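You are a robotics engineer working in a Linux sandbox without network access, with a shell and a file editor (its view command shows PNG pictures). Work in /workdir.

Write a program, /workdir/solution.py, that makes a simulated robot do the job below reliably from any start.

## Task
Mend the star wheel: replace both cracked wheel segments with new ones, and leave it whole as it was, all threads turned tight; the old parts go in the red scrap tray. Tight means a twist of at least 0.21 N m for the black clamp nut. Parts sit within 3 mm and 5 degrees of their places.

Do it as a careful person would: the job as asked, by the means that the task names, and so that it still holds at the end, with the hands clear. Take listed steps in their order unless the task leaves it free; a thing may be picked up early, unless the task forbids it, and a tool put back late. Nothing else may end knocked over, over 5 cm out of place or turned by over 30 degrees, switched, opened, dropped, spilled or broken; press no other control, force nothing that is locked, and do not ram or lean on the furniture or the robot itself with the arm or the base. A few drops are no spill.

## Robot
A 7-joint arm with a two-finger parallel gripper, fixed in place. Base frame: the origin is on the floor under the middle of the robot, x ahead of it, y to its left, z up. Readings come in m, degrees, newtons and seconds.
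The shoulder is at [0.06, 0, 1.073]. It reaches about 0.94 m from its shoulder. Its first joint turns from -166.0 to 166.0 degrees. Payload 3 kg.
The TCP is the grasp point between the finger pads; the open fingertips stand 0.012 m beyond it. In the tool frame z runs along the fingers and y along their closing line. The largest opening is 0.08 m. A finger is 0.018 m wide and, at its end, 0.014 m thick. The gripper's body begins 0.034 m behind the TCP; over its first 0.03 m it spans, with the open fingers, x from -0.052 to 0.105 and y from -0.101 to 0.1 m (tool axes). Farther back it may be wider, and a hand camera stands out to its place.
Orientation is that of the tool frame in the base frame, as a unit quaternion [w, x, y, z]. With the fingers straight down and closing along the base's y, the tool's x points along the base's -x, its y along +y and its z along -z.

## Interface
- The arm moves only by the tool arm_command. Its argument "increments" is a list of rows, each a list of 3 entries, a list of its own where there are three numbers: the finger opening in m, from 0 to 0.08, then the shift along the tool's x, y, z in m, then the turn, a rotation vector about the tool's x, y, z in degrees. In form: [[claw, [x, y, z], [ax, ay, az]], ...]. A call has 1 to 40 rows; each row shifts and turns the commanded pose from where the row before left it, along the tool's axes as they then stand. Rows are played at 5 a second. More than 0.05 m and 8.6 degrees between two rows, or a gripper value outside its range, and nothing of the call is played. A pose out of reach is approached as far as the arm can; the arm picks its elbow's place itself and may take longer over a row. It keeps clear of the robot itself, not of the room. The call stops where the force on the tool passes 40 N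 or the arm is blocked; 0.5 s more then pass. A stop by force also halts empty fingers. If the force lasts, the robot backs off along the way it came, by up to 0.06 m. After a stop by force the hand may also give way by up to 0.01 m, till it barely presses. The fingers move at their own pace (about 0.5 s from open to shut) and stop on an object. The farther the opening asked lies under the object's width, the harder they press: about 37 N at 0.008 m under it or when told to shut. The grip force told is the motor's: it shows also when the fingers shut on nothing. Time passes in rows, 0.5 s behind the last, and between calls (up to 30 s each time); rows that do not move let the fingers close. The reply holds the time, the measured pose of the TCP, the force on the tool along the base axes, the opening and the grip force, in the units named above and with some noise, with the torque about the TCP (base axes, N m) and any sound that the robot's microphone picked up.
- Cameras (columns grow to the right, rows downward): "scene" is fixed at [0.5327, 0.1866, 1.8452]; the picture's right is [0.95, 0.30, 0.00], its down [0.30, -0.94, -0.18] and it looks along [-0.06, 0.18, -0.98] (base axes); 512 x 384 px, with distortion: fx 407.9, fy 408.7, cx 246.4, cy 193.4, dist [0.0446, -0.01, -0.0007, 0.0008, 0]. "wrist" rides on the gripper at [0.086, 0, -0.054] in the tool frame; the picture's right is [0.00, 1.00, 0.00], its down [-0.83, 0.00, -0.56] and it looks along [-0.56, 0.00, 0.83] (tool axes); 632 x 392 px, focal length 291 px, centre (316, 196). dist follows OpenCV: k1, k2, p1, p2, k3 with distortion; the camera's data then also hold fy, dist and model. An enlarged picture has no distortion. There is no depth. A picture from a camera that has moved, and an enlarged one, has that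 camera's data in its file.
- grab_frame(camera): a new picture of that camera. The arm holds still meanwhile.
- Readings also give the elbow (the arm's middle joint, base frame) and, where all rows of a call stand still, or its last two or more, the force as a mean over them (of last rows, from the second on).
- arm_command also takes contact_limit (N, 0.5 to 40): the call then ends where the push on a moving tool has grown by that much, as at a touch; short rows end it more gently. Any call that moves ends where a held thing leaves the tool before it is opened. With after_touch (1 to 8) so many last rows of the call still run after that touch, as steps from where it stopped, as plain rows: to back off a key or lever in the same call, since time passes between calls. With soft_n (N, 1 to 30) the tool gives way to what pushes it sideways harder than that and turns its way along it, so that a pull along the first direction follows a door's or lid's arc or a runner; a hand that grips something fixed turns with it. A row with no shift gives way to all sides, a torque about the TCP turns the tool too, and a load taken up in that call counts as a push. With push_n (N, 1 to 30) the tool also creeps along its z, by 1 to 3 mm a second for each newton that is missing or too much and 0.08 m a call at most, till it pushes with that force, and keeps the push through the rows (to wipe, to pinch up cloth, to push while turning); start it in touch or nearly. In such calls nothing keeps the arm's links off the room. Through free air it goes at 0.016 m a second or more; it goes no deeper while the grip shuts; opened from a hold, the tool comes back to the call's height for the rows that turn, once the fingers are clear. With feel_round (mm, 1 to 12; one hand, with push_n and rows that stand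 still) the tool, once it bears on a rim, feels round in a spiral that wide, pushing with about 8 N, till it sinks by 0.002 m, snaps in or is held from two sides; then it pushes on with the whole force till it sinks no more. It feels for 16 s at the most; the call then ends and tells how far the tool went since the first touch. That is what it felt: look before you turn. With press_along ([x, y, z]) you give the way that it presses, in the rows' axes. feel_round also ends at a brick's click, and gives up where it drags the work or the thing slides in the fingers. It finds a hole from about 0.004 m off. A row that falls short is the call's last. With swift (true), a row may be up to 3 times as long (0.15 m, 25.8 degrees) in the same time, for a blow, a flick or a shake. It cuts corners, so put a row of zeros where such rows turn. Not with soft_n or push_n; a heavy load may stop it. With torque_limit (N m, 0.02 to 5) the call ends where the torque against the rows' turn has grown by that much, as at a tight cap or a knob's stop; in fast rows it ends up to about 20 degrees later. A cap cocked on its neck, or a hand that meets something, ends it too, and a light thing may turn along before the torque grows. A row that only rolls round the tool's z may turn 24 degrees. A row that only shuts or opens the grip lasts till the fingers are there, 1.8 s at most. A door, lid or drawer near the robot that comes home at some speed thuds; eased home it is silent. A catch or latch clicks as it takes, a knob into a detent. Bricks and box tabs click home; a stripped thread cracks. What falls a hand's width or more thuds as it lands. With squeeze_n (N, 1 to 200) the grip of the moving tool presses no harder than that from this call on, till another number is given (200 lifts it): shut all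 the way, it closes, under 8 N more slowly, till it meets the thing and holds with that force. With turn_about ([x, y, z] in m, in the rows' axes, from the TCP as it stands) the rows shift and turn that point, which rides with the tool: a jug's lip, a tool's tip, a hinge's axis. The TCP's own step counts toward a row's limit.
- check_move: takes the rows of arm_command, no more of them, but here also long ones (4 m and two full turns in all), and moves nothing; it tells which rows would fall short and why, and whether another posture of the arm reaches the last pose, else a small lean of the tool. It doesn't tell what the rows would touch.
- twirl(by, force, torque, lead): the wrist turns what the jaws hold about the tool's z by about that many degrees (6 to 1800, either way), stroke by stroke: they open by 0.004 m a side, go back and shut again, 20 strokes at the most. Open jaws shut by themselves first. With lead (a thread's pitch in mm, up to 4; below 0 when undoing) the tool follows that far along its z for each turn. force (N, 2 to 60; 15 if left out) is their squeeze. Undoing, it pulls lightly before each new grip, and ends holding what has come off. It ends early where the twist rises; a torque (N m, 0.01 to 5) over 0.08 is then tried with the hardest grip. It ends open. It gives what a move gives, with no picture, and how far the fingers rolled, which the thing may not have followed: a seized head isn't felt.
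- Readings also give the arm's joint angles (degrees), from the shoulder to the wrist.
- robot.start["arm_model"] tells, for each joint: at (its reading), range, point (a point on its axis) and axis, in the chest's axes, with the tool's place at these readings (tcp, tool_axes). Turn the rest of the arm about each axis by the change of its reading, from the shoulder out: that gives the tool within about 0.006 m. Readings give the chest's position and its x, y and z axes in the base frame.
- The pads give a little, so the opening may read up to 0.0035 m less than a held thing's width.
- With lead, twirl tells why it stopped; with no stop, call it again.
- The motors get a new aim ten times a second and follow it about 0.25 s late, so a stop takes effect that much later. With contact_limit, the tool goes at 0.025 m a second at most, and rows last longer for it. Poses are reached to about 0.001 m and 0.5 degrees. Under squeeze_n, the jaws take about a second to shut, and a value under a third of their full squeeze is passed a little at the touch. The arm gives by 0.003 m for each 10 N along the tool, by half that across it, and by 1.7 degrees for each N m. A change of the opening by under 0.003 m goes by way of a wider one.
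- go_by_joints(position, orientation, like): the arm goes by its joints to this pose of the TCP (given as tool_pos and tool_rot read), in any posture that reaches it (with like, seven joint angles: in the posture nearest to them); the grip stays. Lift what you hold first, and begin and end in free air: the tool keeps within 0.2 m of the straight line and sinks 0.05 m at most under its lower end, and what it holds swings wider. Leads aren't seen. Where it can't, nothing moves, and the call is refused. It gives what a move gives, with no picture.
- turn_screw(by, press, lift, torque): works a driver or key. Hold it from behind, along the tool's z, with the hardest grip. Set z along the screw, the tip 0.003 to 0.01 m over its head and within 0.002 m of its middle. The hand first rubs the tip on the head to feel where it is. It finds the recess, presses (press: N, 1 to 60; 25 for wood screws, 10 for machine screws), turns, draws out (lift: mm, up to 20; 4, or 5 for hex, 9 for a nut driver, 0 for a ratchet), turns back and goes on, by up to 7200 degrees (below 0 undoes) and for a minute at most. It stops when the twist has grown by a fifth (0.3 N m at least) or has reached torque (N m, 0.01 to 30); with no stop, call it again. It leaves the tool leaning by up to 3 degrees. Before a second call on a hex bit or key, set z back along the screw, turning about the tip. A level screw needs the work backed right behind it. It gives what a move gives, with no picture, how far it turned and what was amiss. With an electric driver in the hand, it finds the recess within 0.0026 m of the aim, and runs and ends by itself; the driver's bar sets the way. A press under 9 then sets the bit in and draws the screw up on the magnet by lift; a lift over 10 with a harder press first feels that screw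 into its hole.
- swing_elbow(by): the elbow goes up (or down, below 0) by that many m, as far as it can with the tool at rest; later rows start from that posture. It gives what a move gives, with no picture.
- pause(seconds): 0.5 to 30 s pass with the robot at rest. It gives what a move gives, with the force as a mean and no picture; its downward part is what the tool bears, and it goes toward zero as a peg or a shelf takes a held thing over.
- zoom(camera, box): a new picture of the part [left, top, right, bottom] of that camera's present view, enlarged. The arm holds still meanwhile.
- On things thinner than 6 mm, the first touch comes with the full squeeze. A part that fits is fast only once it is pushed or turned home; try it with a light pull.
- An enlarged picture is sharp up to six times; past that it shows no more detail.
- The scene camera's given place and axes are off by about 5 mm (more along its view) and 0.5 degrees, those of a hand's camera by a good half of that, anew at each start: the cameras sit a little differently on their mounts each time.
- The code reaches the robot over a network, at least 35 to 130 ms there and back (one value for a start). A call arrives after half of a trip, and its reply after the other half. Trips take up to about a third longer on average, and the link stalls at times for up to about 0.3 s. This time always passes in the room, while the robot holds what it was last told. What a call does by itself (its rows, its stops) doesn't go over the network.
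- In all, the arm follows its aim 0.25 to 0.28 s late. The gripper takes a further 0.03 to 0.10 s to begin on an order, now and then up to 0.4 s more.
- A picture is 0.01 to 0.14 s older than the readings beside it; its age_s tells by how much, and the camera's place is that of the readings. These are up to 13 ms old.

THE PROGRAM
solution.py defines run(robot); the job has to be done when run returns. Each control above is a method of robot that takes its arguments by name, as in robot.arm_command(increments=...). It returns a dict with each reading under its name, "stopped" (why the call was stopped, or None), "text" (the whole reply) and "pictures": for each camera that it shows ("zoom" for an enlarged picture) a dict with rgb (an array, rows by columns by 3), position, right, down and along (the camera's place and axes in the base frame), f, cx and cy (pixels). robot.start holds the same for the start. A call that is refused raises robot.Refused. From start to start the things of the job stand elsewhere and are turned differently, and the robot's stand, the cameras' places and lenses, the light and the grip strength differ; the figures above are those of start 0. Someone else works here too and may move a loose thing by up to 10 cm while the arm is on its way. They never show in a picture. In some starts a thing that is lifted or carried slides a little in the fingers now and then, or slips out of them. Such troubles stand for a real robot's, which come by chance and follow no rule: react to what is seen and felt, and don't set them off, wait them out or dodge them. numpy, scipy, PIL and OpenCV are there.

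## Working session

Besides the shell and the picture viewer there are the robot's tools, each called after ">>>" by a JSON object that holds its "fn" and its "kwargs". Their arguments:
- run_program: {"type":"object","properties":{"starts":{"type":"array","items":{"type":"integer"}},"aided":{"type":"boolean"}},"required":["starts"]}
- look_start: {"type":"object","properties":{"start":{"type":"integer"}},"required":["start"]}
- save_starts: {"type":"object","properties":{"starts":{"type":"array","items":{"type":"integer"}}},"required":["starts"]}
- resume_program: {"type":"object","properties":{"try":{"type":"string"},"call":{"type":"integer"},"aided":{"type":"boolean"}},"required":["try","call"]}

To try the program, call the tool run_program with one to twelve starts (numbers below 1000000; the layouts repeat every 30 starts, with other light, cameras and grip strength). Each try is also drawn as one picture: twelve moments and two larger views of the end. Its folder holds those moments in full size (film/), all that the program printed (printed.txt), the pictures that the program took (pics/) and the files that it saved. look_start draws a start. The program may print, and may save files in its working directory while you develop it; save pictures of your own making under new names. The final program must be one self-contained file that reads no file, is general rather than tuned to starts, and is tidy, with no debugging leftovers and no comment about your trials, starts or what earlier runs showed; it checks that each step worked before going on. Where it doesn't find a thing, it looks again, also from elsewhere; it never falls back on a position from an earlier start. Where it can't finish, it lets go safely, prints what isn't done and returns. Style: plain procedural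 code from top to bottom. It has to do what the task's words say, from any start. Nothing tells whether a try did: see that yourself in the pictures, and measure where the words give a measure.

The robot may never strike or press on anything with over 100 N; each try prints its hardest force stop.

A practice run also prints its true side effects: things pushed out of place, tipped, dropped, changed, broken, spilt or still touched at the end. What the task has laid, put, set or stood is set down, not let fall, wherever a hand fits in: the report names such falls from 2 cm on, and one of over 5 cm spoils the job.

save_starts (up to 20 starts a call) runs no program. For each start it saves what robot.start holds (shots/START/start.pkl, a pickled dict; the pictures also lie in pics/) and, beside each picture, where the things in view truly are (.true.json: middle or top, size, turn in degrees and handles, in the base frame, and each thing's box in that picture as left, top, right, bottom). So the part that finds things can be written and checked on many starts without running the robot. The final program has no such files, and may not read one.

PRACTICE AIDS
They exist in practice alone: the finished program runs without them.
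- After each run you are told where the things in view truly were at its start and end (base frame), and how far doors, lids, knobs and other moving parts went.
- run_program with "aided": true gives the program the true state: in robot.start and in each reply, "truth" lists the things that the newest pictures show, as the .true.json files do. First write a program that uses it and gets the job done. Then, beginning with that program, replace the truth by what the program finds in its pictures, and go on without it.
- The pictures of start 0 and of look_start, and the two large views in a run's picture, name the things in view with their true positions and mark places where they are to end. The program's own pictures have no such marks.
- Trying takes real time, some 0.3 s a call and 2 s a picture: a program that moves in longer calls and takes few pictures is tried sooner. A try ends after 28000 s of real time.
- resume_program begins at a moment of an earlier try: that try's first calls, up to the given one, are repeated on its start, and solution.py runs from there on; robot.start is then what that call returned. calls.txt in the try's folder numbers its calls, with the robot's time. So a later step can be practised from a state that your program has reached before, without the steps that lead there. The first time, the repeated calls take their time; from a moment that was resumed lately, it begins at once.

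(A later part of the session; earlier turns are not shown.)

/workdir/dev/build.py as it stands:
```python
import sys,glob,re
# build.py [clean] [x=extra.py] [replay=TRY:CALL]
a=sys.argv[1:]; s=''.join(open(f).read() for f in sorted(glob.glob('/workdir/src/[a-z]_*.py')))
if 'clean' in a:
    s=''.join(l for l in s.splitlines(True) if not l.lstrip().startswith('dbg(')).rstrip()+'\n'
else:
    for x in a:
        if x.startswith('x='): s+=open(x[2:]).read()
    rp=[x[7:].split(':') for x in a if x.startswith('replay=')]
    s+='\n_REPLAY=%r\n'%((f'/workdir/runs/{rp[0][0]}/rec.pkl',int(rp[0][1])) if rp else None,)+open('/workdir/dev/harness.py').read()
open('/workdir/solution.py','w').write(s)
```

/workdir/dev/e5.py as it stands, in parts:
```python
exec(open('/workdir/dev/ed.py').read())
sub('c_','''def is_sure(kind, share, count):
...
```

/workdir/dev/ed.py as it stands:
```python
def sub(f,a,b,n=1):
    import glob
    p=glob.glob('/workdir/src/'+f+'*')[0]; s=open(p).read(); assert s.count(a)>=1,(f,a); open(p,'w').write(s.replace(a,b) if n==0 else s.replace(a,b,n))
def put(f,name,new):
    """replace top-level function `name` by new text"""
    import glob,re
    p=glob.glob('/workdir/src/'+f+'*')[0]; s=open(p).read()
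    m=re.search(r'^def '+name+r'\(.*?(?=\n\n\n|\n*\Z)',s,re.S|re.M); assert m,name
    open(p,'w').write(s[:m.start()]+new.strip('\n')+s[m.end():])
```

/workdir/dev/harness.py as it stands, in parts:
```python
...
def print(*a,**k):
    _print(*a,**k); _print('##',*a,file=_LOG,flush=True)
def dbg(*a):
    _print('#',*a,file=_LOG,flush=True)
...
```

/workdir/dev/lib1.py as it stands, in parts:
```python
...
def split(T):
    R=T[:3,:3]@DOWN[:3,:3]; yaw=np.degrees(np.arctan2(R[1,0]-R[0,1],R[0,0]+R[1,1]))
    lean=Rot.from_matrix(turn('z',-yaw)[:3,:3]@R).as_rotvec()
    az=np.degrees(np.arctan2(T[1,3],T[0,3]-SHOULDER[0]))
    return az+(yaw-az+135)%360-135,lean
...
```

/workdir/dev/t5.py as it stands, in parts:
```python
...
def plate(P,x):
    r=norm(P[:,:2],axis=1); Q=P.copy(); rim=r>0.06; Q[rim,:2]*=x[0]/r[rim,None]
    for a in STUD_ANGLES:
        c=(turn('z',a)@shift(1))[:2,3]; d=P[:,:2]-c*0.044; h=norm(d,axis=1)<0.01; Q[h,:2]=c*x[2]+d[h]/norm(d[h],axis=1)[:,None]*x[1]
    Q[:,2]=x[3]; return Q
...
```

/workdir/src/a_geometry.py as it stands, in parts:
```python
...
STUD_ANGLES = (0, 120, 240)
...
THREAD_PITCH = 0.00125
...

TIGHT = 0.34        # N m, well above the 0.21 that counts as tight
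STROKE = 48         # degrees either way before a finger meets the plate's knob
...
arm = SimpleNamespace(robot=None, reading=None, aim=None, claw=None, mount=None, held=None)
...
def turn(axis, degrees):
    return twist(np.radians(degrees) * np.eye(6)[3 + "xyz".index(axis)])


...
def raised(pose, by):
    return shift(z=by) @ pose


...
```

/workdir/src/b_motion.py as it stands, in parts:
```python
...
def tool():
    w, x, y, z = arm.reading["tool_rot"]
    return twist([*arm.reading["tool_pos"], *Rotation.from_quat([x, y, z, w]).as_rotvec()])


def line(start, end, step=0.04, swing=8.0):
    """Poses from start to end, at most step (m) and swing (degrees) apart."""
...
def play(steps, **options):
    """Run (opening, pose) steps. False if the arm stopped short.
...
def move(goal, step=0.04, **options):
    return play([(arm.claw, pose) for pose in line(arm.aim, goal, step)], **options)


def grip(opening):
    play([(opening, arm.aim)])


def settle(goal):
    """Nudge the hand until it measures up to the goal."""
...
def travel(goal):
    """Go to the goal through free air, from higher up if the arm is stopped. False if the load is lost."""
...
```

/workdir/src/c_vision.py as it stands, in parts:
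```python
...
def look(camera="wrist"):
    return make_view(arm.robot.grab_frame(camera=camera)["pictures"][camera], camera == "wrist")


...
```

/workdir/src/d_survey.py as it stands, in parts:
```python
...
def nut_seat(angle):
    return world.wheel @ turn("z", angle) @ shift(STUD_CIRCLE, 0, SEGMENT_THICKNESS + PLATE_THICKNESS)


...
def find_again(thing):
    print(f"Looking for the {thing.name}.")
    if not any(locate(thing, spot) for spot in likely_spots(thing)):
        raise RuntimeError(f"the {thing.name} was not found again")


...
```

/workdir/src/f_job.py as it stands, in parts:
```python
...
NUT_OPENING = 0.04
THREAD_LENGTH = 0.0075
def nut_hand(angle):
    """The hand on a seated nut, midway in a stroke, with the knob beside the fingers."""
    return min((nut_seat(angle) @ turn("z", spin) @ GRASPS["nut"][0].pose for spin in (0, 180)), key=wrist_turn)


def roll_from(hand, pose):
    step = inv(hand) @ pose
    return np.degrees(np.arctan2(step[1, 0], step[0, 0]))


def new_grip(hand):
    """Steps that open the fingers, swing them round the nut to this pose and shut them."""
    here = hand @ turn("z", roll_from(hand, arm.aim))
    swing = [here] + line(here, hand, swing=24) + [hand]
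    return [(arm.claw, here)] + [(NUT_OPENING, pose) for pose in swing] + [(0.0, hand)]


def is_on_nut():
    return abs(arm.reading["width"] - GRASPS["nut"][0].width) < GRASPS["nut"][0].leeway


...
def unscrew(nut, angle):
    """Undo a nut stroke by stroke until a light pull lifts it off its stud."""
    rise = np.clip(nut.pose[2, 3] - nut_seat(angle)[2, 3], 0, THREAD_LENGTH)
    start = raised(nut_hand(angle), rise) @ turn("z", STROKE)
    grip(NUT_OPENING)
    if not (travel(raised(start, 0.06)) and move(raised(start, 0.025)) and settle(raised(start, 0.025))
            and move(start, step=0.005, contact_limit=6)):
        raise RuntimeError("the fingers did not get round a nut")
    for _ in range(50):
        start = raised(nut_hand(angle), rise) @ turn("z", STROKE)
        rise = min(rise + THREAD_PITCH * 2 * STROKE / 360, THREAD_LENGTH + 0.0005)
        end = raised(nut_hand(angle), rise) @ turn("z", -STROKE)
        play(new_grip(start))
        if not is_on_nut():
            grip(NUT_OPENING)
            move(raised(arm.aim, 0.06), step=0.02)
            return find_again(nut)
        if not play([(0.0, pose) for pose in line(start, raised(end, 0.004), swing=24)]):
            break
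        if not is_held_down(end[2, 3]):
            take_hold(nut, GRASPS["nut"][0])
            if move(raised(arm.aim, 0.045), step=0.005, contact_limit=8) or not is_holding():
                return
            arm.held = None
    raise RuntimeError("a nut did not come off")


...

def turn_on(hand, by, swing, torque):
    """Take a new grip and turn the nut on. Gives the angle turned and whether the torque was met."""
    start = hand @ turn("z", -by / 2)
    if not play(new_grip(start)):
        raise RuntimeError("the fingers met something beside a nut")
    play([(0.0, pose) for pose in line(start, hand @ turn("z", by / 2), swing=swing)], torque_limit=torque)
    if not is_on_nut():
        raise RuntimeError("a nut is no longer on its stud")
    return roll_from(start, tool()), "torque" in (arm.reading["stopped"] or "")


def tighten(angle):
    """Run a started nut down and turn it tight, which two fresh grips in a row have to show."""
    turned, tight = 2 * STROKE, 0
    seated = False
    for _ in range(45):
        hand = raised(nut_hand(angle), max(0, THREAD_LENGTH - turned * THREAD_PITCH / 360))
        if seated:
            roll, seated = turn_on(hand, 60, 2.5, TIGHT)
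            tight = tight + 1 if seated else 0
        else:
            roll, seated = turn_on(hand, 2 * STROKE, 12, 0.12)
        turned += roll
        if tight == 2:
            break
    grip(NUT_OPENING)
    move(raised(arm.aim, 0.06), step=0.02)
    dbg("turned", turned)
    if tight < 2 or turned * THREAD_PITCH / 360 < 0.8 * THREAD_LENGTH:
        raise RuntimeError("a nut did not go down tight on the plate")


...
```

```bash
cd /workdir && for d in runs/026_* runs/027_*; do echo -n "$d slow:"; grep -c "'torque_limit': 0.34" $d/log.txt | tr '\n' ' '; echo -n " unmet:"; grep "'torque_limit': 0.34" $d/log.txt | grep -vc "torque grew" | tr '\n' ' '; grep "# turned" $d/log.txt | awk '{printf "%d ", $3}'; echo; done
cat > /tmp/e.py <<'EOF'
exec(open('/workdir/dev/ed.py').read())
sub('a_','TIGHT = 0.34        # N m, well above the 0.21 that counts as tight','TIGHT = 0.55        # N m at its peaks, so that the steady twist is well above the 0.21 asked for')
put('f_','turn_on','''
def turn_on(hand, by, swing, torque):
    """Take a new grip and turn the nut on. Gives the angle turned and whether the torque was met."""
    start = hand @ turn("z", -by / 2)
    if not any(play(new_grip(start)) for _ in range(3)):
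        raise RuntimeError("the fingers met something beside a nut")
    play([(0.0, pose) for pose in line(start, hand @ turn("z", by / 2), swing=swing)], torque_limit=torque)
    if not is_on_nut():
        raise RuntimeError("a nut is no longer on its stud")
    return roll_from(start, tool()), "torque" in (arm.reading["stopped"] or "")
''')
put('f_','tighten','''
def tighten(angle):
    """Run a started nut down, then turn it slowly up to the torque, with three fresh grips."""
    turned, tight, seated = 2 * STROKE, 0, False
    for _ in range(50):
        hand = raised(nut_hand(angle), max(0, THREAD_LENGTH - turned * THREAD_PITCH / 360))
        if seated:
            roll, seated = turn_on(hand, 60, 2.5, TIGHT)
            tight += seated
        else:
            roll, seated = turn_on(hand, 2 * STROKE, 12, 0.12)
        turned += roll
        if tight == 3:
            break
    grip(NUT_OPENING)
    move(raised(arm.aim, 0.06), step=0.02)
    dbg("turned", turned, tight)
    if not tight or turned * THREAD_PITCH / 360 < 0.8 * THREAD_LENGTH:
        raise RuntimeError("a nut did not go down tight on the plate")
''')
EOF
python3 /tmp/e.py; grep -n "TIGHT" src/*.py
```

```text
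runs/026_start39 slow:6  unmet:0 2180 2182 2187 
runs/026_start48 slow:6  unmet:0 2188 2224 2194 
runs/026_start49 slow:6  unmet:0 2186 2190 2185 
runs/026_start55 slow:6  unmet:0 2187 2187 2191 
runs/026_start56 slow:6  unmet:0 2182 2179 2194 
runs/026_start59 slow:6  unmet:0 2172 2191 2197 
runs/027_start30 slow:6  unmet:0 2178 2184 2196 
runs/027_start31 slow:6  unmet:0 2186 2206 2203 
runs/027_start32 slow:6  unmet:0 2184 2179 2184 
runs/027_start33 slow:6  unmet:0 2188 2209 2198 
runs/027_start34 slow:6  unmet:0 2180 2203 2197 
runs/027_start35 slow:6  unmet:0 2182 2183 2192 
runs/027_start36 slow:6  unmet:0 2184 2179 2190 
runs/027_start37 slow:6  unmet:0 2182 2194 2203 
runs/027_start38 slow:6  unmet:0 2207 2189 2189 
runs/027_start40 slow:6  unmet:0 2188 2202 2195 
runs/027_start41 slow:6  unmet:0 2195 2200 2190 
runs/027_start42 slow:6  unmet:0 2193 2198 2181 
src/a_geometry.py:30:TIGHT = 0.55        # N m at its peaks, so that the steady twist is well above the 0.21 asked for
src/f_job.py:114:            roll, seated = turn_on(hand, 60, 2.5, TIGHT)
```

```bash
cd /workdir && grep -n "torque grew" runs/027_start38/log.txt | cut -c1-60 | head -3; cat > dev/twist2.py <<'EOF'


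def _yaw(angle):
    T = [t for t in arm.reading['truth'] if 'nut' in t['name'] and norm(np.array(t['centre'][:2]) - nut_seat(angle)[:2, 3]) < 0.01]
    return int(T[0]['yaw']) if T else None
def inspect(old):
    for angle in STUD_ANGLES[::-1]:
        hand = nut_hand(angle)
        grip(NUT_OPENING); travel(raised(hand, 0.06)); look(); move(raised(hand, 0.025)); settle(raised(hand, 0.025)); move(hand, step=0.005, contact_limit=6)
        print('left at', angle, _yaw(angle))
        for _ in range(2):
            play(new_grip(hand @ turn('z', 10)))
            play([(0.0, p) for p in line(arm.aim, hand @ turn('z', -15), swing=5)])
        play(new_grip(hand @ turn('z', -30)))
        out = []
        for k in range(0, 16):
            T = []
            for _ in range(4):
                play([(0.0, hand @ turn('z', -30 + 4 * k))]); T.append(arm.reading['ft_torque'][2])
            out.append((_yaw(angle), round(float(np.mean(T)), 2)))
        print(out)
        grip(NUT_OPENING); move(raised(arm.aim, 0.06), step=0.02)
    look()
EOF
python3 dev/build.py x=dev/twist2.py
```

```text
469:401 mend/tighten/turn_on 8 {'squeeze_n': 200, 'torque_li
471:403 mend/tighten/turn_on 24 {'squeeze_n': 200, 'torque_l
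473:405 mend/tighten/turn_on 24 {'squeeze_n': 200, 'torque_l
```

>>> {"fn": "run_program", "kwargs": {"starts": [29,8,13], "aided": true}}

```text
start 29: the program ran to its end; ended at 1371 s after 810 calls; force stops 0; side effects: none; picture: runs/032_start29/film.png
truly, at the start (base frame, m): blue wheel segment middle [0.452, 0.452, 0.81], turned -45.0 degrees; blue wheel segment middle [0.299, 0.589, 0.748], turned 35.0 degrees; blue wheel segment middle [0.119, 0.48, 0.748], turned -52.0 degrees; blue wheel segment middle [0.452, 0.333, 0.81], turned -135.0 degrees; round clamp plate middle [0.392, 0.393, 0.846], turned -45.0 degrees; black clamp nut middle [0.423, 0.424, 0.836], turned -45.0 degrees; black clamp nut middle [0.35, 0.404, 0.836], turned -45.0 degrees; black clamp nut middle [0.404, 0.35, 0.836], turned -45.0 degrees; cracked wheel segment middle [0.333, 0.452, 0.81], turned 45.0 degrees; cracked wheel segment middle [0.333, 0.333, 0.81], turned 135.0 degrees; red scrap tray top [0.605, 0.18, 0.744], turned -45.0 degrees
truly, at the end (base frame, m): blue wheel segment middle [0.452, 0.452, 0.81], turned -45.0 degrees; blue wheel segment middle [0.333, 0.332, 0.81], turned 135.0 degrees; blue wheel segment middle [0.333, 0.453, 0.81], turned 45.0 degrees; blue wheel segment middle [0.452, 0.332, 0.81], turned -135.0 degrees; round clamp plate middle [0.394, 0.392, 0.846], turned -45.0 degrees; black clamp nut middle [0.423, 0.424, 0.836], turned -57.0 degrees; black clamp nut middle [0.35, 0.404, 0.836], turned -23.0 degrees; black clamp nut middle [0.404, 0.35, 0.836], turned -29.0 degrees; cracked wheel segment middle [0.57, 0.215, 0.752], turned 45.0 degrees; cracked wheel segment middle [0.642, 0.143, 0.752], turned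 -135.0 degrees; red scrap tray top [0.605, 0.18, 0.744], turned -45.0 degrees; leaflet middle [0.655, 0.487, 0.873], turned -47.0 degrees; red scrap tray middle [0.605, 0.18, 0.757], turned -45.0 degrees
left at 240 -34
[(8, 0.01), (4, 0.01), (0, 0.02), (-4, 0.08), (-8, 0.06), (-13, 0.14), (-16, 0.15), (-20, 0.17), (-24, 0.19), (-28, 0.16), (-29, 0.19), (-29, 0.13), (-29, 0.05), (-29, -0.05), (-29, -0.05), (-29, 0.27)]
left at 120 -18
[(32, 0.01), (28, 0.03), (24, 0.01), (19, 0.02), (15, 0.0), (11, 0.05), (7, 0.07), (3, 0.08), (-1, 0.09), (-5, 0.15), (-9, 0.18), (-12, 0.24), (-16, 0.25), (-20, 0.32), (-23, 0.35), (-23, 0.3)]
left at 0 -51
[(-1, 0.01), (-4, -0.0), (-8, 0.01), (-13, -0.01), (-16, -0.0), (-21, -0.03), (-24, 0.04), (-28, 0.07), (-32, 0.02), (-36, 0.11), (-40, 0.18), (-43, 0.12), (-47, 0.24), (-50, 0.32), (-54, 0.4), (-57, 0.26)]
The wheel is mended, its nuts are tight and the cracked segments lie in the tray.

start 8: the program ran to its end; ended at 1419 s after 822 calls; force stops 0; side effects: none; picture: runs/032_start8/film.png
truly, at the start (base frame, m): blue wheel segment middle [0.487, 0.346, 0.81], turned -45.0 degrees; blue wheel segment middle [0.337, 0.531, 0.748], turned 158.0 degrees; blue wheel segment middle [0.19, 0.424, 0.748], turned -31.0 degrees; blue wheel segment middle [0.488, 0.227, 0.81], turned -135.0 degrees; round clamp plate middle [0.428, 0.286, 0.846], turned -45.0 degrees; black clamp nut middle [0.459, 0.318, 0.836], turned -45.0 degrees; black clamp nut middle [0.385, 0.298, 0.836], turned -45.0 degrees; black clamp nut middle [0.439, 0.244, 0.836], turned -45.0 degrees; cracked wheel segment middle [0.368, 0.346, 0.81], turned 45.0 degrees; cracked wheel segment middle [0.368, 0.227, 0.81], turned 135.0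 degrees; red scrap tray top [0.64, 0.074, 0.744], turned -45.0 degrees
truly, at the end (base frame, m): blue wheel segment middle [0.488, 0.346, 0.81], turned -45.0 degrees; blue wheel segment middle [0.368, 0.226, 0.81], turned 135.0 degrees; blue wheel segment middle [0.367, 0.346, 0.81], turned 46.0 degrees; blue wheel segment middle [0.488, 0.227, 0.81], turned -135.0 degrees; round clamp plate middle [0.429, 0.286, 0.846], turned -45.0 degrees; black clamp nut middle [0.459, 0.318, 0.836], turned -29.0 degrees; black clamp nut middle [0.385, 0.298, 0.836], turned -29.0 degrees; black clamp nut middle [0.439, 0.244, 0.836], turned -28.0 degrees; cracked wheel segment middle [0.608, 0.107, 0.752], turned 45.0 degrees; cracked wheel segment middle [0.678, 0.039, 0.752], turned -135.0 degrees; red scrap tray top [0.64, 0.074, 0.744], turned -45.0 degrees; leaflet middle [0.655, 0.507, 0.873], turned -50.0 degrees; red scrap tray middle [0.64, 0.074, 0.757], turned -45.0 degrees
left at 240 -31
[(9, 0.01), (5, 0.02), (1, 0.04), (-3, 0.07), (-7, 0.07), (-11, 0.06), (-15, 0.16), (-19, 0.22), (-22, 0.13), (-26, 0.27), (-26, 0.12), (-26, 0.18), (-26, 0.09), (-26, -0.05), (-26, 0.12), (-28, 0.26)]
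left at 120 -32
[(10, 0.03), (7, -0.01), (3, 0.02), (-1, 0.03), (-5, 0.06), (-9, 0.06), (-13, 0.08), (-17, 0.15), (-21, 0.11), (-25, 0.17), (-28, 0.21), (-28, 0.12), (-28, 0.04), (-28, -0.02), (-28, -0.13), (-29, 0.31)]
left at 0 -30
[(11, 0.01), (7, -0.02), (2, 0.02), (-1, 0.02), (-6, 0.06), (-9, 0.06), (-13, 0.11), (-17, 0.11), (-21, 0.18), (-25, 0.2), (-27, 0.17), (-27, 0.1), (-27, 0.12), (-27, -0.03), (-27, -0.04), (-29, 0.24)]
The wheel is mended, its nuts are tight and the cracked segments lie in the tray.

start 13: the program ran to its end; ended at 1537 s after 895 calls; force stops 0; side effects: none; picture: runs/032_start13/film.png
truly, at the start (base frame, m): blue wheel segment middle [0.523, 0.523, 0.81], turned -45.0 degrees; blue wheel segment middle [0.427, 0.675, 0.748], turned -82.0 degrees; blue wheel segment middle [0.133, 0.644, 0.748], turned 157.0 degrees; blue wheel segment middle [0.523, 0.403, 0.81], turned -135.0 degrees; round clamp plate middle [0.463, 0.463, 0.846], turned -45.0 degrees; black clamp nut middle [0.494, 0.494, 0.836], turned -45.0 degrees; black clamp nut middle [0.421, 0.475, 0.836], turned -45.0 degrees; black clamp nut middle [0.475, 0.421, 0.836], turned -45.0 degrees; cracked wheel segment middle [0.403, 0.523, 0.81], turned 45.0 degrees; cracked wheel segment middle [0.403, 0.403, 0.81], turned 135.0 degrees; red scrap tray top [0.675, 0.251, 0.744], turned -45.0 degrees
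truly, at the end (base frame, m): blue wheel segment middle [0.523, 0.523, 0.81], turned -45.0 degrees; blue wheel segment middle [0.403, 0.403, 0.81], turned 135.0 degrees; blue wheel segment middle [0.404, 0.524, 0.81], turned 45.0 degrees; blue wheel segment middle [0.523, 0.403, 0.81], turned -135.0 degrees; round clamp plate middle [0.464, 0.463, 0.846], turned -165.0 degrees; black clamp nut middle [0.494, 0.494, 0.836], turned -30.0 degrees; black clamp nut middle [0.421, 0.475, 0.836], turned -57.0 degrees; black clamp nut middle [0.475, 0.421, 0.836], turned -31.0 degrees; cracked wheel segment middle [0.644, 0.284, 0.752], turned 45.0 degrees; cracked wheel segment middle [0.713, 0.217, 0.752], turned -135.0 degrees; red scrap tray top [0.675, 0.251, 0.744], turned -45.0 degrees; leaflet middle [0.746, 0.659, 0.873], turned -49.0 degrees; red scrap tray middle [0.675, 0.251, 0.757], turned -45.0 degrees
Looking for the new segment.
Looking for the plate.
Looking for the plate.
left at 240 -40
[(9, -0.01), (5, 0.04), (1, -0.02), (-3, 0.04), (-7, 0.06), (-11, 0.06), (-15, 0.14), (-19, 0.19), (-23, 0.16), (-26, 0.16), (-30, 0.09), (-31, 0.26), (-31, 0.07), (-31, -0.01), (-31, -0.02), (-31, 0.08)]
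left at 120 -53
[(-22, 0.01), (-26, 0.08), (-29, 0.11), (-34, 0.1), (-38, 0.19), (-41, 0.2), (-45, 0.29), (-48, 0.27), (-48, 0.24), (-48, 0.08), (-48, 0.01), (-48, -0.06), (-49, 0.19), (-51, 0.3), (-54, 0.39), (-57, 0.37)]
left at 0 -36
[(9, -0.02), (5, -0.02), (1, 0.03), (-3, 0.05), (-7, 0.02), (-11, 0.07), (-15, 0.08), (-19, 0.15), (-23, 0.17), (-26, 0.18), (-29, 0.2), (-30, 0.23), (-30, 0.11), (-30, 0.03), (-30, -0.04), (-30, 0.12)]
The wheel is mended, its nuts are tight and the cracked segments lie in the tray.
```

```bash
cd /workdir && grep -n "TIGHT" src/*.py && grep -n "unscrew" runs/032_start8/log.txt | head -8 | cut -c1-170; grep -h "inspect 1 " runs/032_start8/log.txt | head -44 | awk '{for(i=1;i<=NF;i++) if($i=="T") printf "%s ", $(i+1); if (NR%4==0) printf "| "}'; echo; grep -c twirl runs/*/calls.txt | grep -v ":0" | head; grep -n "Looking" -B6 -A3 runs/032_start13/log.txt | cut -c1-170 | head -60
```

```text
src/a_geometry.py:30:TIGHT = 0.55        # N m at its peaks, so that the steady twist is well above the 0.21 asked for
src/f_job.py:114:            roll, seated = turn_on(hand, 60, 2.5, TIGHT)
49:24 mend/bring/pick_up/unscrew/grip 1 {'squeeze_n': 25} t 40.5 [0.5511, -0.0186, 1.0669] F [0.1, 0.1, -0.8] T 0.0 w 0.0401 0 
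50:25 mend/bring/pick_up/unscrew/travel 13 {'squeeze_n': 25} t 43.8 [0.4595, 0.317, 0.9057] F [0.6, 0.1, -0.7] T -0.02 w 0.0401 0 
51:26 mend/bring/pick_up/unscrew/move 1 {'squeeze_n': 25} t 44.8 [0.4606, 0.3178, 0.8696] F [-0.2, -0.1, -0.3] T -0.01 w 0.0401 0 
52:27 mend/bring/pick_up/unscrew/settle/move 1 {'squeeze_n': 25} t 45.6 [0.4581, 0.3171, 0.8685] F [-0.1, -0.2, 0.1] T -0.05 w 0.0401 0 
53:28 mend/bring/pick_up/unscrew/settle/move 1 {'squeeze_n': 25} t 46.4 [0.4585, 0.3178, 0.8694] F [-0.6, -1.0, 0.1] T -0.03 w 0.0401 0 
54:29 mend/bring/pick_up/unscrew/settle/move 1 {'squeeze_n': 25} t 47.3 [0.4586, 0.3178, 0.8695] F [-0.2, -0.4, -0.8] T -0.03 w 0.0401 0 
55:30 mend/bring/pick_up/unscrew/settle/move 1 {'squeeze_n': 25} t 48.1 [0.4587, 0.318, 0.8682] F [-0.4, 0.7, 0.2] T -0.03 w 0.0401 0 
56:31 mend/bring/pick_up/unscrew/move 5 {'squeeze_n': 25, 'contact_limit': 6} t 49.7 [0.4585, 0.3175, 0.8439] F [-0.4, -0.7, 0.9] T 0.01 w 0.0401 0 
-0.02 0.01 0.04 0.0 | 0.05 0.02 0.01 0.01 | 0.08 0.05 0.05 0.0 | 0.1 0.07 0.07 0.05 | 0.09 0.09 0.0 0.09 | 0.04 0.02 0.08 0.11 | 0.21 0.01 0.13 0.29 | 0.24 0.17 0.17 0.28 | 0.25 -0.03 -0.03 0.33 | 0.39 0.23 0.42 0.03 | 0.35 0.0 -0.12 0.24 | 
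runs/005_start0/calls.txt:1
runs/006_start0/calls.txt:3
323-278 mend/bring/<lambda>/fill_slots/fit_segment/bring/park/carry_over/check_in_hand/look grab_frame {'camera': 'wrist'} 
324-# in hand segment 0.97 56 [-1.276   0.0642 -0.0548] [-0.3236 -0.4922  0.0069]
325-279 mend/bring/<lambda>/fill_slots/fit_segment/bring/park/set_down 16 {'squeeze_n': 200, 'contact_limit': 4} t 538.0 [0.2141, 0.5394, 0.756] F [-0.4, 1.1, -0.4] T 0.0
326-280 mend/bring/<lambda>/fill_slots/fit_segment/bring/park/set_down/let_go/grip 1 {'squeeze_n': 25} t 539.0 [0.2139, 0.5384, 0.7563] F [-0.2, 1.3, 0.8] T 0.02 w 0.0591
327-281 mend/bring/<lambda>/fill_slots/fit_segment/bring/park/set_down/let_go/move 4 {'squeeze_n': 25} t 540.3 [0.2156, 0.5346, 0.7803] F [-0.5, 0.1, -0.2] T 0.02 w 0.059
328-282 mend/bring/<lambda>/fill_slots/fit_segment/bring/park/set_down/let_go/move 2 {'squeeze_n': 25} t 541.3 [0.2175, 0.526, 0.8299] F [-0.3, 0.5, -0.5] T -0.02 w 0.059
329:## Looking for the new segment.
330-283 mend/bring/<lambda>/fill_slots/fit_segment/bring/park/find_again/<genexpr>/locate/look_round/look_from/travel 18 {'squeeze_n': 25} t 545.6 [0.1904, 0.5024, 0.9597
331-284 mend/bring/<lambda>/fill_slots/fit_segment/bring/park/find_again/<genexpr>/locate/look_round/look_from/look grab_frame {'camera': 'wrist'} 
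332-285 mend/bring/<lambda>/fill_slots/fit_segment/bring/park/find_again/<genexpr>/locate/look_round/look_from/travel 12 {'squeeze_n': 25} t 548.6 [0.2014, 0.4715, 0.9604
--
424-# refine segment 0.84 421 [ 0.0001 -0.0008  0.001 ]
425-# grasp plate bench [0.    0.    0.045] [ 0.  0. -1.] [0. 0.] [0.2738 0.7408 0.7401]
426-355 mend/bring/pick_up/grip 1 {'squeeze_n': 25} t 659.2 [0.4852, 0.4842, 0.9601] F [0.0, -0.6, 0.7] T 0.01 w 0.0377 0 
427-356 mend/bring/pick_up/travel 18 {'squeeze_n': 25} t 663.5 [0.2746, 0.7404, 0.8586] F [-0.2, 0.7, 0.1] T 0.01 w 0.0377 0 
428-357 mend/bring/pick_up/confirm/look grab_frame {'camera': 'wrist'} 
429-# refine plate 0.08 20 [-0.0002 -0.0025  0.167 ]
430:## Looking for the plate.
431-358 mend/bring/pick_up/find_again/<genexpr>/locate/look_round/look_from/travel 18 {'squeeze_n': 25} t 667.9 [0.2444, 0.7477, 0.9595] F [0.1, 0.0, 0.7] T -0.01 w 0.037
432-359 mend/bring/pick_up/find_again/<genexpr>/locate/look_round/look_from/look grab_frame {'camera': 'wrist'} 
433-360 mend/bring/pick_up/find_again/<genexpr>/locate/look_round/look_from/travel 12 {'squeeze_n': 25} t 670.9 [0.2554, 0.717, 0.96] F [0.3, 0.6, 0.3] T 0.01 w 0.0377 0 
--
463-380 mend/bring/park/carry_over/check_in_hand/look grab_frame {'camera': 'wrist'} 
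464-# in hand plate 0.89 166 [-3.0115 -0.1267  0.0269] [ 0.9003  1.7628 -1.0972]
465-381 mend/bring/park/set_down 16 {'squeeze_n': 200, 'contact_limit': 4} t 712.9 [0.2661, 0.664, 0.7894] F [-0.5, -2.0, -2.2] T 0.03 w 0.0179 42 ['stopped in row 14: th
466-382 mend/bring/park/set_down/let_go/grip 1 {'squeeze_n': 25} t 713.9 [0.2662, 0.664, 0.7895] F [-1.1, -1.0, -0.4] T 0.01 w 0.0408 0 
467-383 mend/bring/park/set_down/let_go/move 4 {'squeeze_n': 25} t 715.3 [0.2574, 0.6731, 0.811] F [-0.4, 0.8, -0.2] T -0.01 w 0.0408 0 
468-384 mend/bring/park/set_down/let_go/move 2 {'squeeze_n': 25} t 716.3 [0.2422, 0.6898, 0.8545] F [0.0, 0.1, 0.0] T 0.02 w 0.0408 0 
469:## Looking for the plate.
470-385 mend/bring/park/find_again/<genexpr>/locate/look_round/look_from/travel 18 {'squeeze_n': 25} t 720.5 [0.2755, 0.6945, 0.9594] F [0.3, 0.0, 0.4] T -0.02 w 0.0408 0
471-386 mend/bring/park/find_again/<genexpr>/locate/look_round/look_from/look grab_frame {'camera': 'wrist'} 
472-387 mend/bring/park/find_again/<genexpr>/locate/look_round/look_from/travel 12 {'squeeze_n': 25} t 723.6 [0.2937, 0.6685, 0.9595] F [0.0, 0.5, 0.6] T 0.0 w 0.0408 0 
```

```bash
cd /workdir && grep -h twirl runs/005_start0/calls.txt runs/006_start0/calls.txt | cut -c1-250; grep -h -A1 twirl runs/006_start0/log.txt | cut -c1-400 | head; cat > dev/twist3.py <<'EOF'


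def _yaw(angle):
    T = [t for t in arm.reading['truth'] if 'nut' in t['name'] and norm(np.array(t['centre'][:2]) - nut_seat(angle)[:2, 3]) < 0.01]
    return T[0]['yaw'] if T else None
def _extra():
    return [l[:200] for l in arm.reading['text'].split('\n') if l.split(':')[0] not in _KEYS and not l.startswith(('joints allow', 'mean force', 'truth'))]
def unscrew(nut, angle):
    for angle in STUD_ANGLES:
        hand = nut_hand(angle)
        grip(NUT_OPENING); travel(raised(hand, 0.06)); look(); move(raised(hand, 0.025)); settle(raised(hand, 0.025)); move(hand, step=0.005, contact_limit=6)
        print('found at', angle, _yaw(angle))
        play(new_grip(hand @ turn('z', 30)))
        out = []
        for k in range(1, 20):
            T = []
            for _ in range(5):
                play([(0.0, hand @ turn('z', 30 - 3 * k))]); T.append(arm.reading['ft_torque'][2])
            out.append((_yaw(angle), round(float(np.mean(T)), 2)))
        print('undo', out)
        out = []
        for k in range(1, 24):
            T = []
            if k % 6 == 1: play(new_grip(hand @ turn('z', -10)))
            for _ in range(5):
                play([(0.0, hand @ turn('z', -10 + 3 * ((k - 1) % 6 + 1)))]); T.append(arm.reading['ft_torque'][2])
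            out.append((_yaw(angle), round(float(np.mean(T)), 2)))
        print('redo', out)
        for _ in range(2):
            play(new_grip(hand @ turn('z', 15)))
            play([(0.0, p) for p in line(arm.aim, hand @ turn('z', -15), swing=5)])
        for torque in (0.21, 0.3, 0.4, 0.5):
            play(new_grip(hand @ turn('z', -20)))
            before = _yaw(angle)
            arm.reading = arm.robot.twirl(by=60, torque=torque, lead=1.25); arm.aim, arm.claw = tool(), 0.037
            print('twirl', torque, before, _yaw(angle), round(roll_from(hand, tool())), _extra())
        grip(NUT_OPENING); move(raised(arm.aim, 0.06), step=0.02)
    raise RuntimeError('end')
EOF
python3 dev/build.py x=dev/twist3.py replay=032_start8:23; python3 - <<'EOF'
import pickle
r=pickle.load(open('/workdir/runs/032_start8/rec.pkl','rb'))
print([t for t in r[40][2]['truth'] if 'nut' in t['name']][:1])
EOF
```

```text
13 38.5 s twirl
4 16.1 s twirl
7 26.6 s twirl
10 37.0 s twirl
[{'name': 'black clamp nut', 'centre': [0.459, 0.318, 0.838], 'size': [0.03, 0.03, 0.02], 'yaw': -21.0, 'tilt': 0, 'foot_top_z': [0.827, 0.848]}]grep: runs/006_start0/log.txt: No such file or directory
```

>>> {"fn": "resume_program", "kwargs": {"try": "032_start8", "call": 23, "aided": true}}

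```text
start 8: the program ran to its end; ended at 795 s after 722 calls; force stops 0; side effects: none; picture: runs/033_start8/film.png
truly, at the start (base frame, m): blue wheel segment middle [0.487, 0.346, 0.81], turned -45.0 degrees; blue wheel segment middle [0.337, 0.531, 0.748], turned 158.0 degrees; blue wheel segment middle [0.19, 0.424, 0.748], turned -31.0 degrees; blue wheel segment middle [0.488, 0.227, 0.81], turned -135.0 degrees; round clamp plate middle [0.428, 0.286, 0.846], turned -45.0 degrees; black clamp nut middle [0.459, 0.318, 0.836], turned -45.0 degrees; black clamp nut middle [0.385, 0.298, 0.836], turned -45.0 degrees; black clamp nut middle [0.439, 0.244, 0.836], turned -45.0 degrees; cracked wheel segment middle [0.368, 0.346, 0.81], turned 45.0 degrees; cracked wheel segment middle [0.368, 0.227, 0.81], turned 135.0 degrees; red scrap tray top [0.64, 0.074, 0.744], turned -45.0 degrees
truly, at the end (base frame, m): blue wheel segment middle [0.487, 0.346, 0.81], turned -45.0 degrees; blue wheel segment middle [0.337, 0.531, 0.748], turned 158.0 degrees; blue wheel segment middle [0.19, 0.424, 0.748], turned -31.0 degrees; blue wheel segment middle [0.488, 0.227, 0.81], turned -135.0 degrees; round clamp plate middle [0.428, 0.286, 0.846], turned -45.0 degrees; black clamp nut middle [0.459, 0.318, 0.836], turned -61.0 degrees; black clamp nut middle [0.385, 0.298, 0.836], turned -63.0 degrees; black clamp nut middle [0.439, 0.244, 0.836], turned -64.0 degrees; cracked wheel segment middle [0.368, 0.346, 0.81], turned 45.0 degrees; cracked wheel segment middle [0.368, 0.227, 0.81], turned 135.0 degrees; red scrap tray top [0.64, 0.074, 0.744], turned -45.0 degrees; red scrap tray middle [0.64, 0.074, 0.757], turned -45.0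 degrees; leaflet middle [0.655, 0.507, 0.873], turned -50.0 degrees
 0.01), (-15.0, 0.01), (-18.0, 0.02), (-22.0, 0.01), (-25.0, 0.01), (-27.0, -0.04), (-29.0, -0.03), (-32.0, 0.0), (-34.0, -0.03), (-37.0, -0.01), (-40.0, 0.0), (-42.0, 0.06), (-45.0, 0.03), (-48.0, 0.05), (-52.0, 0.06), (-54.0, 0.08)]
twirl 0.21 6.0 -51.0 40 ['fingers rolled: 60.0', 'strokes: 1']
twirl 0.3 -51.0 -60.0 40 ['fingers rolled: 60.0', 'strokes: 1']
twirl 0.4 -60.0 -60.0 40 ['fingers rolled: 60.0', 'strokes: 1']
twirl 0.5 -60.0 -61.0 40 ['fingers rolled: 60.0', 'strokes: 1']
found at 120 -45.0
undo [(-42.0, -0.04), (-39.0, -0.04), (-36.0, -0.01), (-33.0, -0.04), (-30.0, -0.01), (-27.0, -0.03), (-24.0, -0.0), (-21.0, -0.01), (-18.0, -0.03), (-15.0, -0.03), (-12.0, -0.02), (-9.0, -0.02), (-6.0, -0.0), (-3.0, 0.0), (0.0, -0.0), (3.0, -0.02), (6.0, -0.01), (9.0, -0.02), (12.0, -0.01)]
redo [(9.0, 0.02), (6.0, 0.01), (3.0, 0.02), (0.0, 0.01), (-3.0, 0.0), (-7.0, 0.02), (-9.0, -0.01), (-13.0, -0.01), (-16.0, 0.0), (-18.0, 0.02), (-22.0, 0.02), (-25.0, 0.03), (-26.0, -0.02), (-29.0, -0.04), (-32.0, -0.01), (-34.0, -0.02), (-37.0, 0.01), (-40.0, -0.01), (-43.0, 0.03), (-46.0, 0.06), (-48.0, 0.05), (-51.0, 0.06), (-55.0, 0.09)]
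twirl 0.21 6.0 -53.0 40 ['fingers rolled: 60.0', 'strokes: 1']
twirl 0.3 -53.0 -61.0 40 ['fingers rolled: 60.0', 'strokes: 1']
twirl 0.4 -61.0 -62.0 40 ['fingers rolled: 60.0', 'strokes: 1']
twirl 0.5 -62.0 -63.0 40 ['fingers rolled: 60.0', 'strokes: 1']
found at 240 -45.0
undo [(-42.0, 0.01), (-39.0, 0.0), (-36.0, 0.0), (-33.0, -0.02), (-30.0, -0.01), (-27.0, 0.02), (-24.0, 0.0), (-21.0, -0.01), (-18.0, -0.01), (-15.0, -0.01), (-12.0, -0.0), (-9.0, -0.01), (-6.0, -0.02), (-3.0, -0.01), (0.0, -0.0), (3.0, -0.01), (6.0, -0.03), (9.0, -0.02), (12.0, -0.03)]
redo [(9.0, 0.03), (6.0, -0.01), (3.0, 0.02), (0.0, 0.01), (-3.0, 0.0), (-6.0, 0.02), (-10.0, 0.02), (-13.0, 0.0), (-16.0, 0.01), (-19.0, 0.01), (-22.0, 0.02), (-24.0, 0.02), (-27.0, -0.01), (-30.0, -0.01), (-32.0, -0.03), (-34.0, -0.03), (-37.0, -0.02), (-40.0, 0.0), (-42.0, 0.04), (-45.0, 0.04), (-49.0, 0.05), (-51.0, 0.06), (-54.0, 0.09)]
twirl 0.21 6.0 -54.0 40 ['fingers rolled: 60.0', 'strokes: 1']
twirl 0.3 -55.0 -62.0 40 ['fingers rolled: 60.0', 'strokes: 1']
twirl 0.4 -62.0 -63.0 40 ['fingers rolled: 60.0', 'strokes: 1']
twirl 0.5 -63.0 -64.0 39 ['fingers rolled: 60.0', 'strokes: 1']
Stopped because end. Not done: take off the nuts and the plate; put the cracked segments in the tray; fit the new segments and the plate; put the nuts back and tighten them; check the result.
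```

```bash
cd /workdir && cat > dev/twist3.py <<'EOF'


def _yaw(angle):
    T = [t for t in arm.reading['truth'] if 'nut' in t['name'] and norm(np.array(t['centre'][:2]) - nut_seat(angle)[:2, 3]) < 0.01]
    return int(T[0]['yaw']) if T else None
def _extra():
    return [l[:120] for l in arm.reading['text'].split('\n') if l.split(':')[0] not in _KEYS and not l.startswith(('joints allow', 'mean force', 'truth'))]
def _back(angle, hand, to=-30):
    for _ in range(5):
        by = min(to - _yaw(angle), 20)
        if by < 2: break
        play(new_grip(hand @ turn('z', 10)))
        play([(0.0, p) for p in line(arm.aim, hand @ turn('z', 10 - by), swing=4)])
def unscrew(nut, angle):
    for angle in STUD_ANGLES[:2]:
        hand = nut_hand(angle)
        grip(NUT_OPENING); travel(raised(hand, 0.06)); look(); move(raised(hand, 0.025)); settle(raised(hand, 0.025)); move(hand, step=0.005, contact_limit=6)
        out = []
        for limit in (0.06, 0.1, 0.15, 0.21, 0.3, 0.4, 0.55):
            _back(angle, hand)
            play(new_grip(hand @ turn('z', -30)))
            play([(0.0, hand @ turn('z', -30 + 1.5 * k)) for k in range(1, 41)], torque_limit=limit)
            out.append((limit, _yaw(angle), round(roll_from(hand, tool()) + 30), arm.reading['ft_torque'][2], bool(arm.reading['stopped'])))
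        print('slow', out)
        for torque in (0.1, 0.21, 0.3, 0.4, 0.6):
            _back(angle, hand)
            play(new_grip(hand @ turn('z', -40)))
            before = _yaw(angle)
            arm.reading = arm.robot.twirl(by=80, force=40, torque=torque, lead=1.25); arm.aim, arm.claw = tool(), 0.037
            print('twirl', torque, before, _yaw(angle), round(roll_from(hand, tool())), _extra())
        out = []
        for _ in range(8):
            turn_on(hand, 60, 2.5, 3); out.append(_yaw(angle))
        print('free', out)
        grip(NUT_OPENING); move(raised(arm.aim, 0.06), step=0.02)
    raise RuntimeError('end')
EOF
python3 dev/build.py x=dev/twist3.py replay=032_start8:23
```

```text
(no output)
```

>>> {"fn": "resume_program", "kwargs": {"try": "032_start8", "call": 23, "aided": true}}

```text
start 8: the program ran to its end; ended at 683 s after 200 calls; force stops 0; side effects: none; picture: runs/034_start8/film.png
truly, at the start (base frame, m): blue wheel segment middle [0.487, 0.346, 0.81], turned -45.0 degrees; blue wheel segment middle [0.337, 0.531, 0.748], turned 158.0 degrees; blue wheel segment middle [0.19, 0.424, 0.748], turned -31.0 degrees; blue wheel segment middle [0.488, 0.227, 0.81], turned -135.0 degrees; round clamp plate middle [0.428, 0.286, 0.846], turned -45.0 degrees; black clamp nut middle [0.459, 0.318, 0.836], turned -45.0 degrees; black clamp nut middle [0.385, 0.298, 0.836], turned -45.0 degrees; black clamp nut middle [0.439, 0.244, 0.836], turned -45.0 degrees; cracked wheel segment middle [0.368, 0.346, 0.81], turned 45.0 degrees; cracked wheel segment middle [0.368, 0.227, 0.81], turned 135.0 degrees; red scrap tray top [0.64, 0.074, 0.744], turned -45.0 degrees
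truly, at the end (base frame, m): blue wheel segment middle [0.487, 0.346, 0.81], turned -45.0 degrees; blue wheel segment middle [0.337, 0.531, 0.748], turned 158.0 degrees; blue wheel segment middle [0.19, 0.424, 0.748], turned -31.0 degrees; blue wheel segment middle [0.487, 0.227, 0.81], turned -135.0 degrees; round clamp plate middle [0.428, 0.286, 0.846], turned -45.0 degrees; black clamp nut middle [0.459, 0.318, 0.836], turned -91.0 degrees; black clamp nut middle [0.385, 0.298, 0.836], turned -97.0 degrees; black clamp nut middle [0.439, 0.244, 0.836], turned -45.0 degrees; cracked wheel segment middle [0.368, 0.346, 0.81], turned 45.0 degrees; cracked wheel segment middle [0.368, 0.227, 0.81], turned 135.0 degrees; red scrap tray top [0.64, 0.074, 0.744], turned -45.0 degrees; leaflet middle [0.655, 0.507, 0.873], turned -50.0 degrees; red scrap tray middle [0.64, 0.074, 0.757], turned -45.0 degrees
slow [(0.06, -42, 12, -0.06, True), (0.1, -48, 19, -0.03, True), (0.15, -52, 22, -0.06, True), (0.21, -55, 25, -0.1, True), (0.3, -60, 30, -0.05, True), (0.4, -66, 37, 0.01, True), (0.55, -75, 46, -0.06, True)]
twirl 0.1 -30 -48 -23 ['fingers rolled: 11.0', 'strokes: 2', 'stopped: the twist at the wrist rose to the torque asked for']
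twirl 0.21 -31 -56 -12 ['fingers rolled: 21.0', 'strokes: 2', 'stopped: the twist at the wrist rose to the torque asked for']
twirl 0.3 -30 -62 -30 ['fingers rolled: 37.0', 'strokes: 2', 'stopped: the twist at the wrist rose to the torque asked for']
twirl 0.4 -31 -70 -20 ['fingers rolled: 30.0', 'strokes: 2', 'stopped: the twist at the wrist rose to the torque asked for']
twirl 0.6 -30 -84 -3 ['fingers rolled: 66.0', 'strokes: 2', 'stopped: the twist at the wrist rose to the torque asked for']
free [-85, -86, -87, -88, -89, -90, -90, -91]
slow [(0.06, -48, 18, -0.02, True), (0.1, -53, 23, -0.05, True), (0.15, -57, 27, -0.12, True), (0.21, -61, 30, -0.14, True), (0.3, -68, 38, -0.18, True), (0.4, -73, 44, -0.21, True), (0.55, -79, 51, -0.09, True)]
twirl 0.1 -30 -52 -20 ['fingers rolled: 22.0', 'strokes: 2', 'stopped: the twist at the wrist rose to the torque asked for']
twirl 0.21 -30 -63 -8 ['fingers rolled: 21.0', 'strokes: 2', 'stopped: the twist at the wrist rose to the torque asked for']
twirl 0.3 -30 -69 -23 ['fingers rolled: 31.0', 'strokes: 2', 'stopped: the twist at the wrist rose to the torque asked for']
twirl 0.4 -30 -75 -15 ['fingers rolled: 66.0', 'strokes: 2', 'stopped: the twist at the wrist rose to the torque asked for']
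twirl 0.6 -30 -91 40 ['fingers rolled: 80.0', 'strokes: 2']
free [-92, -93, -93, -94, -95, -96, -97, -97]
Stopped because end. Not done: take off the nuts and the plate; put the cracked segments in the tray; fit the new segments and the plate; put the nuts back and tighten them; check the result.
```

```bash
cd /workdir && cp -r src dev/src_bak_032 && cat > /tmp/e.py <<'EOF'
exec(open('/workdir/dev/ed.py').read())
sub('f_','''def is_on_nut():''','''def reach_nut(hand):
    """Bring the open fingers down round a nut on its stud."""
    grip(NUT_OPENING)
    if not (travel(raised(hand, 0.06)) and move(raised(hand, 0.025)) and settle(raised(hand, 0.025))
            and move(hand, step=0.005, contact_limit=6)):
        raise RuntimeError("the fingers did not get round a nut")


def leave_nut():
    grip(NUT_OPENING)
    move(raised(arm.aim, 0.06), step=0.02)


def is_on_nut():''')
sub('f_','''    start = raised(nut_hand(angle), rise) @ turn("z", STROKE)
    grip(NUT_OPENING)
    if not (travel(raised(start, 0.06)) and move(raised(start, 0.025)) and settle(raised(start, 0.025))
            and move(start, step=0.005, contact_limit=6)):
        raise RuntimeError("the fingers did not get round a nut")
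    for''','''    reach_nut(raised(nut_hand(angle), rise) @ turn("z", STROKE))
    for''')
sub('f_','''            grip(NUT_OPENING)
            move(raised(arm.aim, 0.06), step=0.02)
            return find_again(nut)''','''            leave_nut()
            return find_again(nut)''')
put('f_','tighten','''
def run_down(angle):
    """Turn a started nut on until it has gone the length of its thread and bears on the plate."""
    gone = THREAD_PITCH * 2 * STROKE / 360
    for _ in range(40):
        roll, met = turn_on(raised(nut_hand(angle), max(0, THREAD_LENGTH - gone)), 2 * STROKE, 12, SNUG)
        gone += THREAD_PITCH * roll / 360
        if met and gone > 0.8 * THREAD_LENGTH:
            dbg("turned", gone * 360 / THREAD_PITCH)
            return leave_nut()
    raise RuntimeError("a nut did not go down on the plate")


def tighten(angle):
    """Turn a seated nut slowly up to the torque, and once more with a fresh grip."""
    reach_nut(nut_hand(angle) @ turn("z", -30))
    times_met = 0
    for _ in range(8):
        times_met += turn_on(nut_hand(angle), 60, 2.5, TIGHT)[1]
        if times_met == 2:
            break
    leave_nut()
    if not times_met:
        raise RuntimeError("a nut did not get tight")
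''')
sub('f_','''        tighten(angle)
    steps_left.pop(0)
''','''        run_down(angle)
    for angle in 2 * STUD_ANGLES:
        tighten(angle)
    steps_left.pop(0)
''')
sub('a_','TIGHT = 0.55 ','SNUG = 0.12         # N m, as a nut meets the plate\nTIGHT = 0.55 ')
EOF
python3 /tmp/e.py; sed -n 28,34p src/a_geometry.py
cat > dev/twist2.py <<'EOF'


def _yaw(angle):
    T = [t for t in arm.reading['truth'] if 'nut' in t['name'] and norm(np.array(t['centre'][:2]) - nut_seat(angle)[:2, 3]) < 0.01]
    return int(T[0]['yaw']) if T else None
def inspect(old):
    for angle in STUD_ANGLES:
        hand = nut_hand(angle)
        grip(NUT_OPENING); travel(raised(hand, 0.06)); look(); reach_nut(hand)
        left = _yaw(angle); out = []
        for limit in (0.21, 0.3, 0.4):
            for _ in range(6):
                by = min(left + 50 - _yaw(angle), 20)
                if by < 2: break
                play(new_grip(hand @ turn('z', 10)))
                play([(0.0, p) for p in line(arm.aim, hand @ turn('z', 10 - by), swing=4)])
            play(new_grip(hand @ turn('z', -30)))
            play([(0.0, hand @ turn('z', -30 + 1.5 * k)) for k in range(1, 41)], torque_limit=limit)
            out.append((limit, _yaw(angle) - left))
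        for _ in range(8):
            if _yaw(angle) > left: turn_on(hand, 60, 2.5, 0.6)
        print('nut', angle, 'left at', left, 'degrees short of that at each limit', out, 'back at', _yaw(angle))
        leave_nut()
    look()
EOF
python3 dev/build.py x=dev/twist2.py
```

```text
LEAFLET_WIDTH, LEAFLET_DEPTH, LEAFLET_HEIGHT = 0.42, 0.193, 0.265

SNUG = 0.12         # N m, as a nut meets the plate
TIGHT = 0.55        # N m at its peaks, so that the steady twist is well above the 0.21 asked for
STROKE = 48         # degrees either way before a finger meets the plate's knob
SHOULDER = np.array([0.06, 0.0, 1.073])
DOWN = np.diag([-1.0, 1.0, -1.0, 1.0])
```

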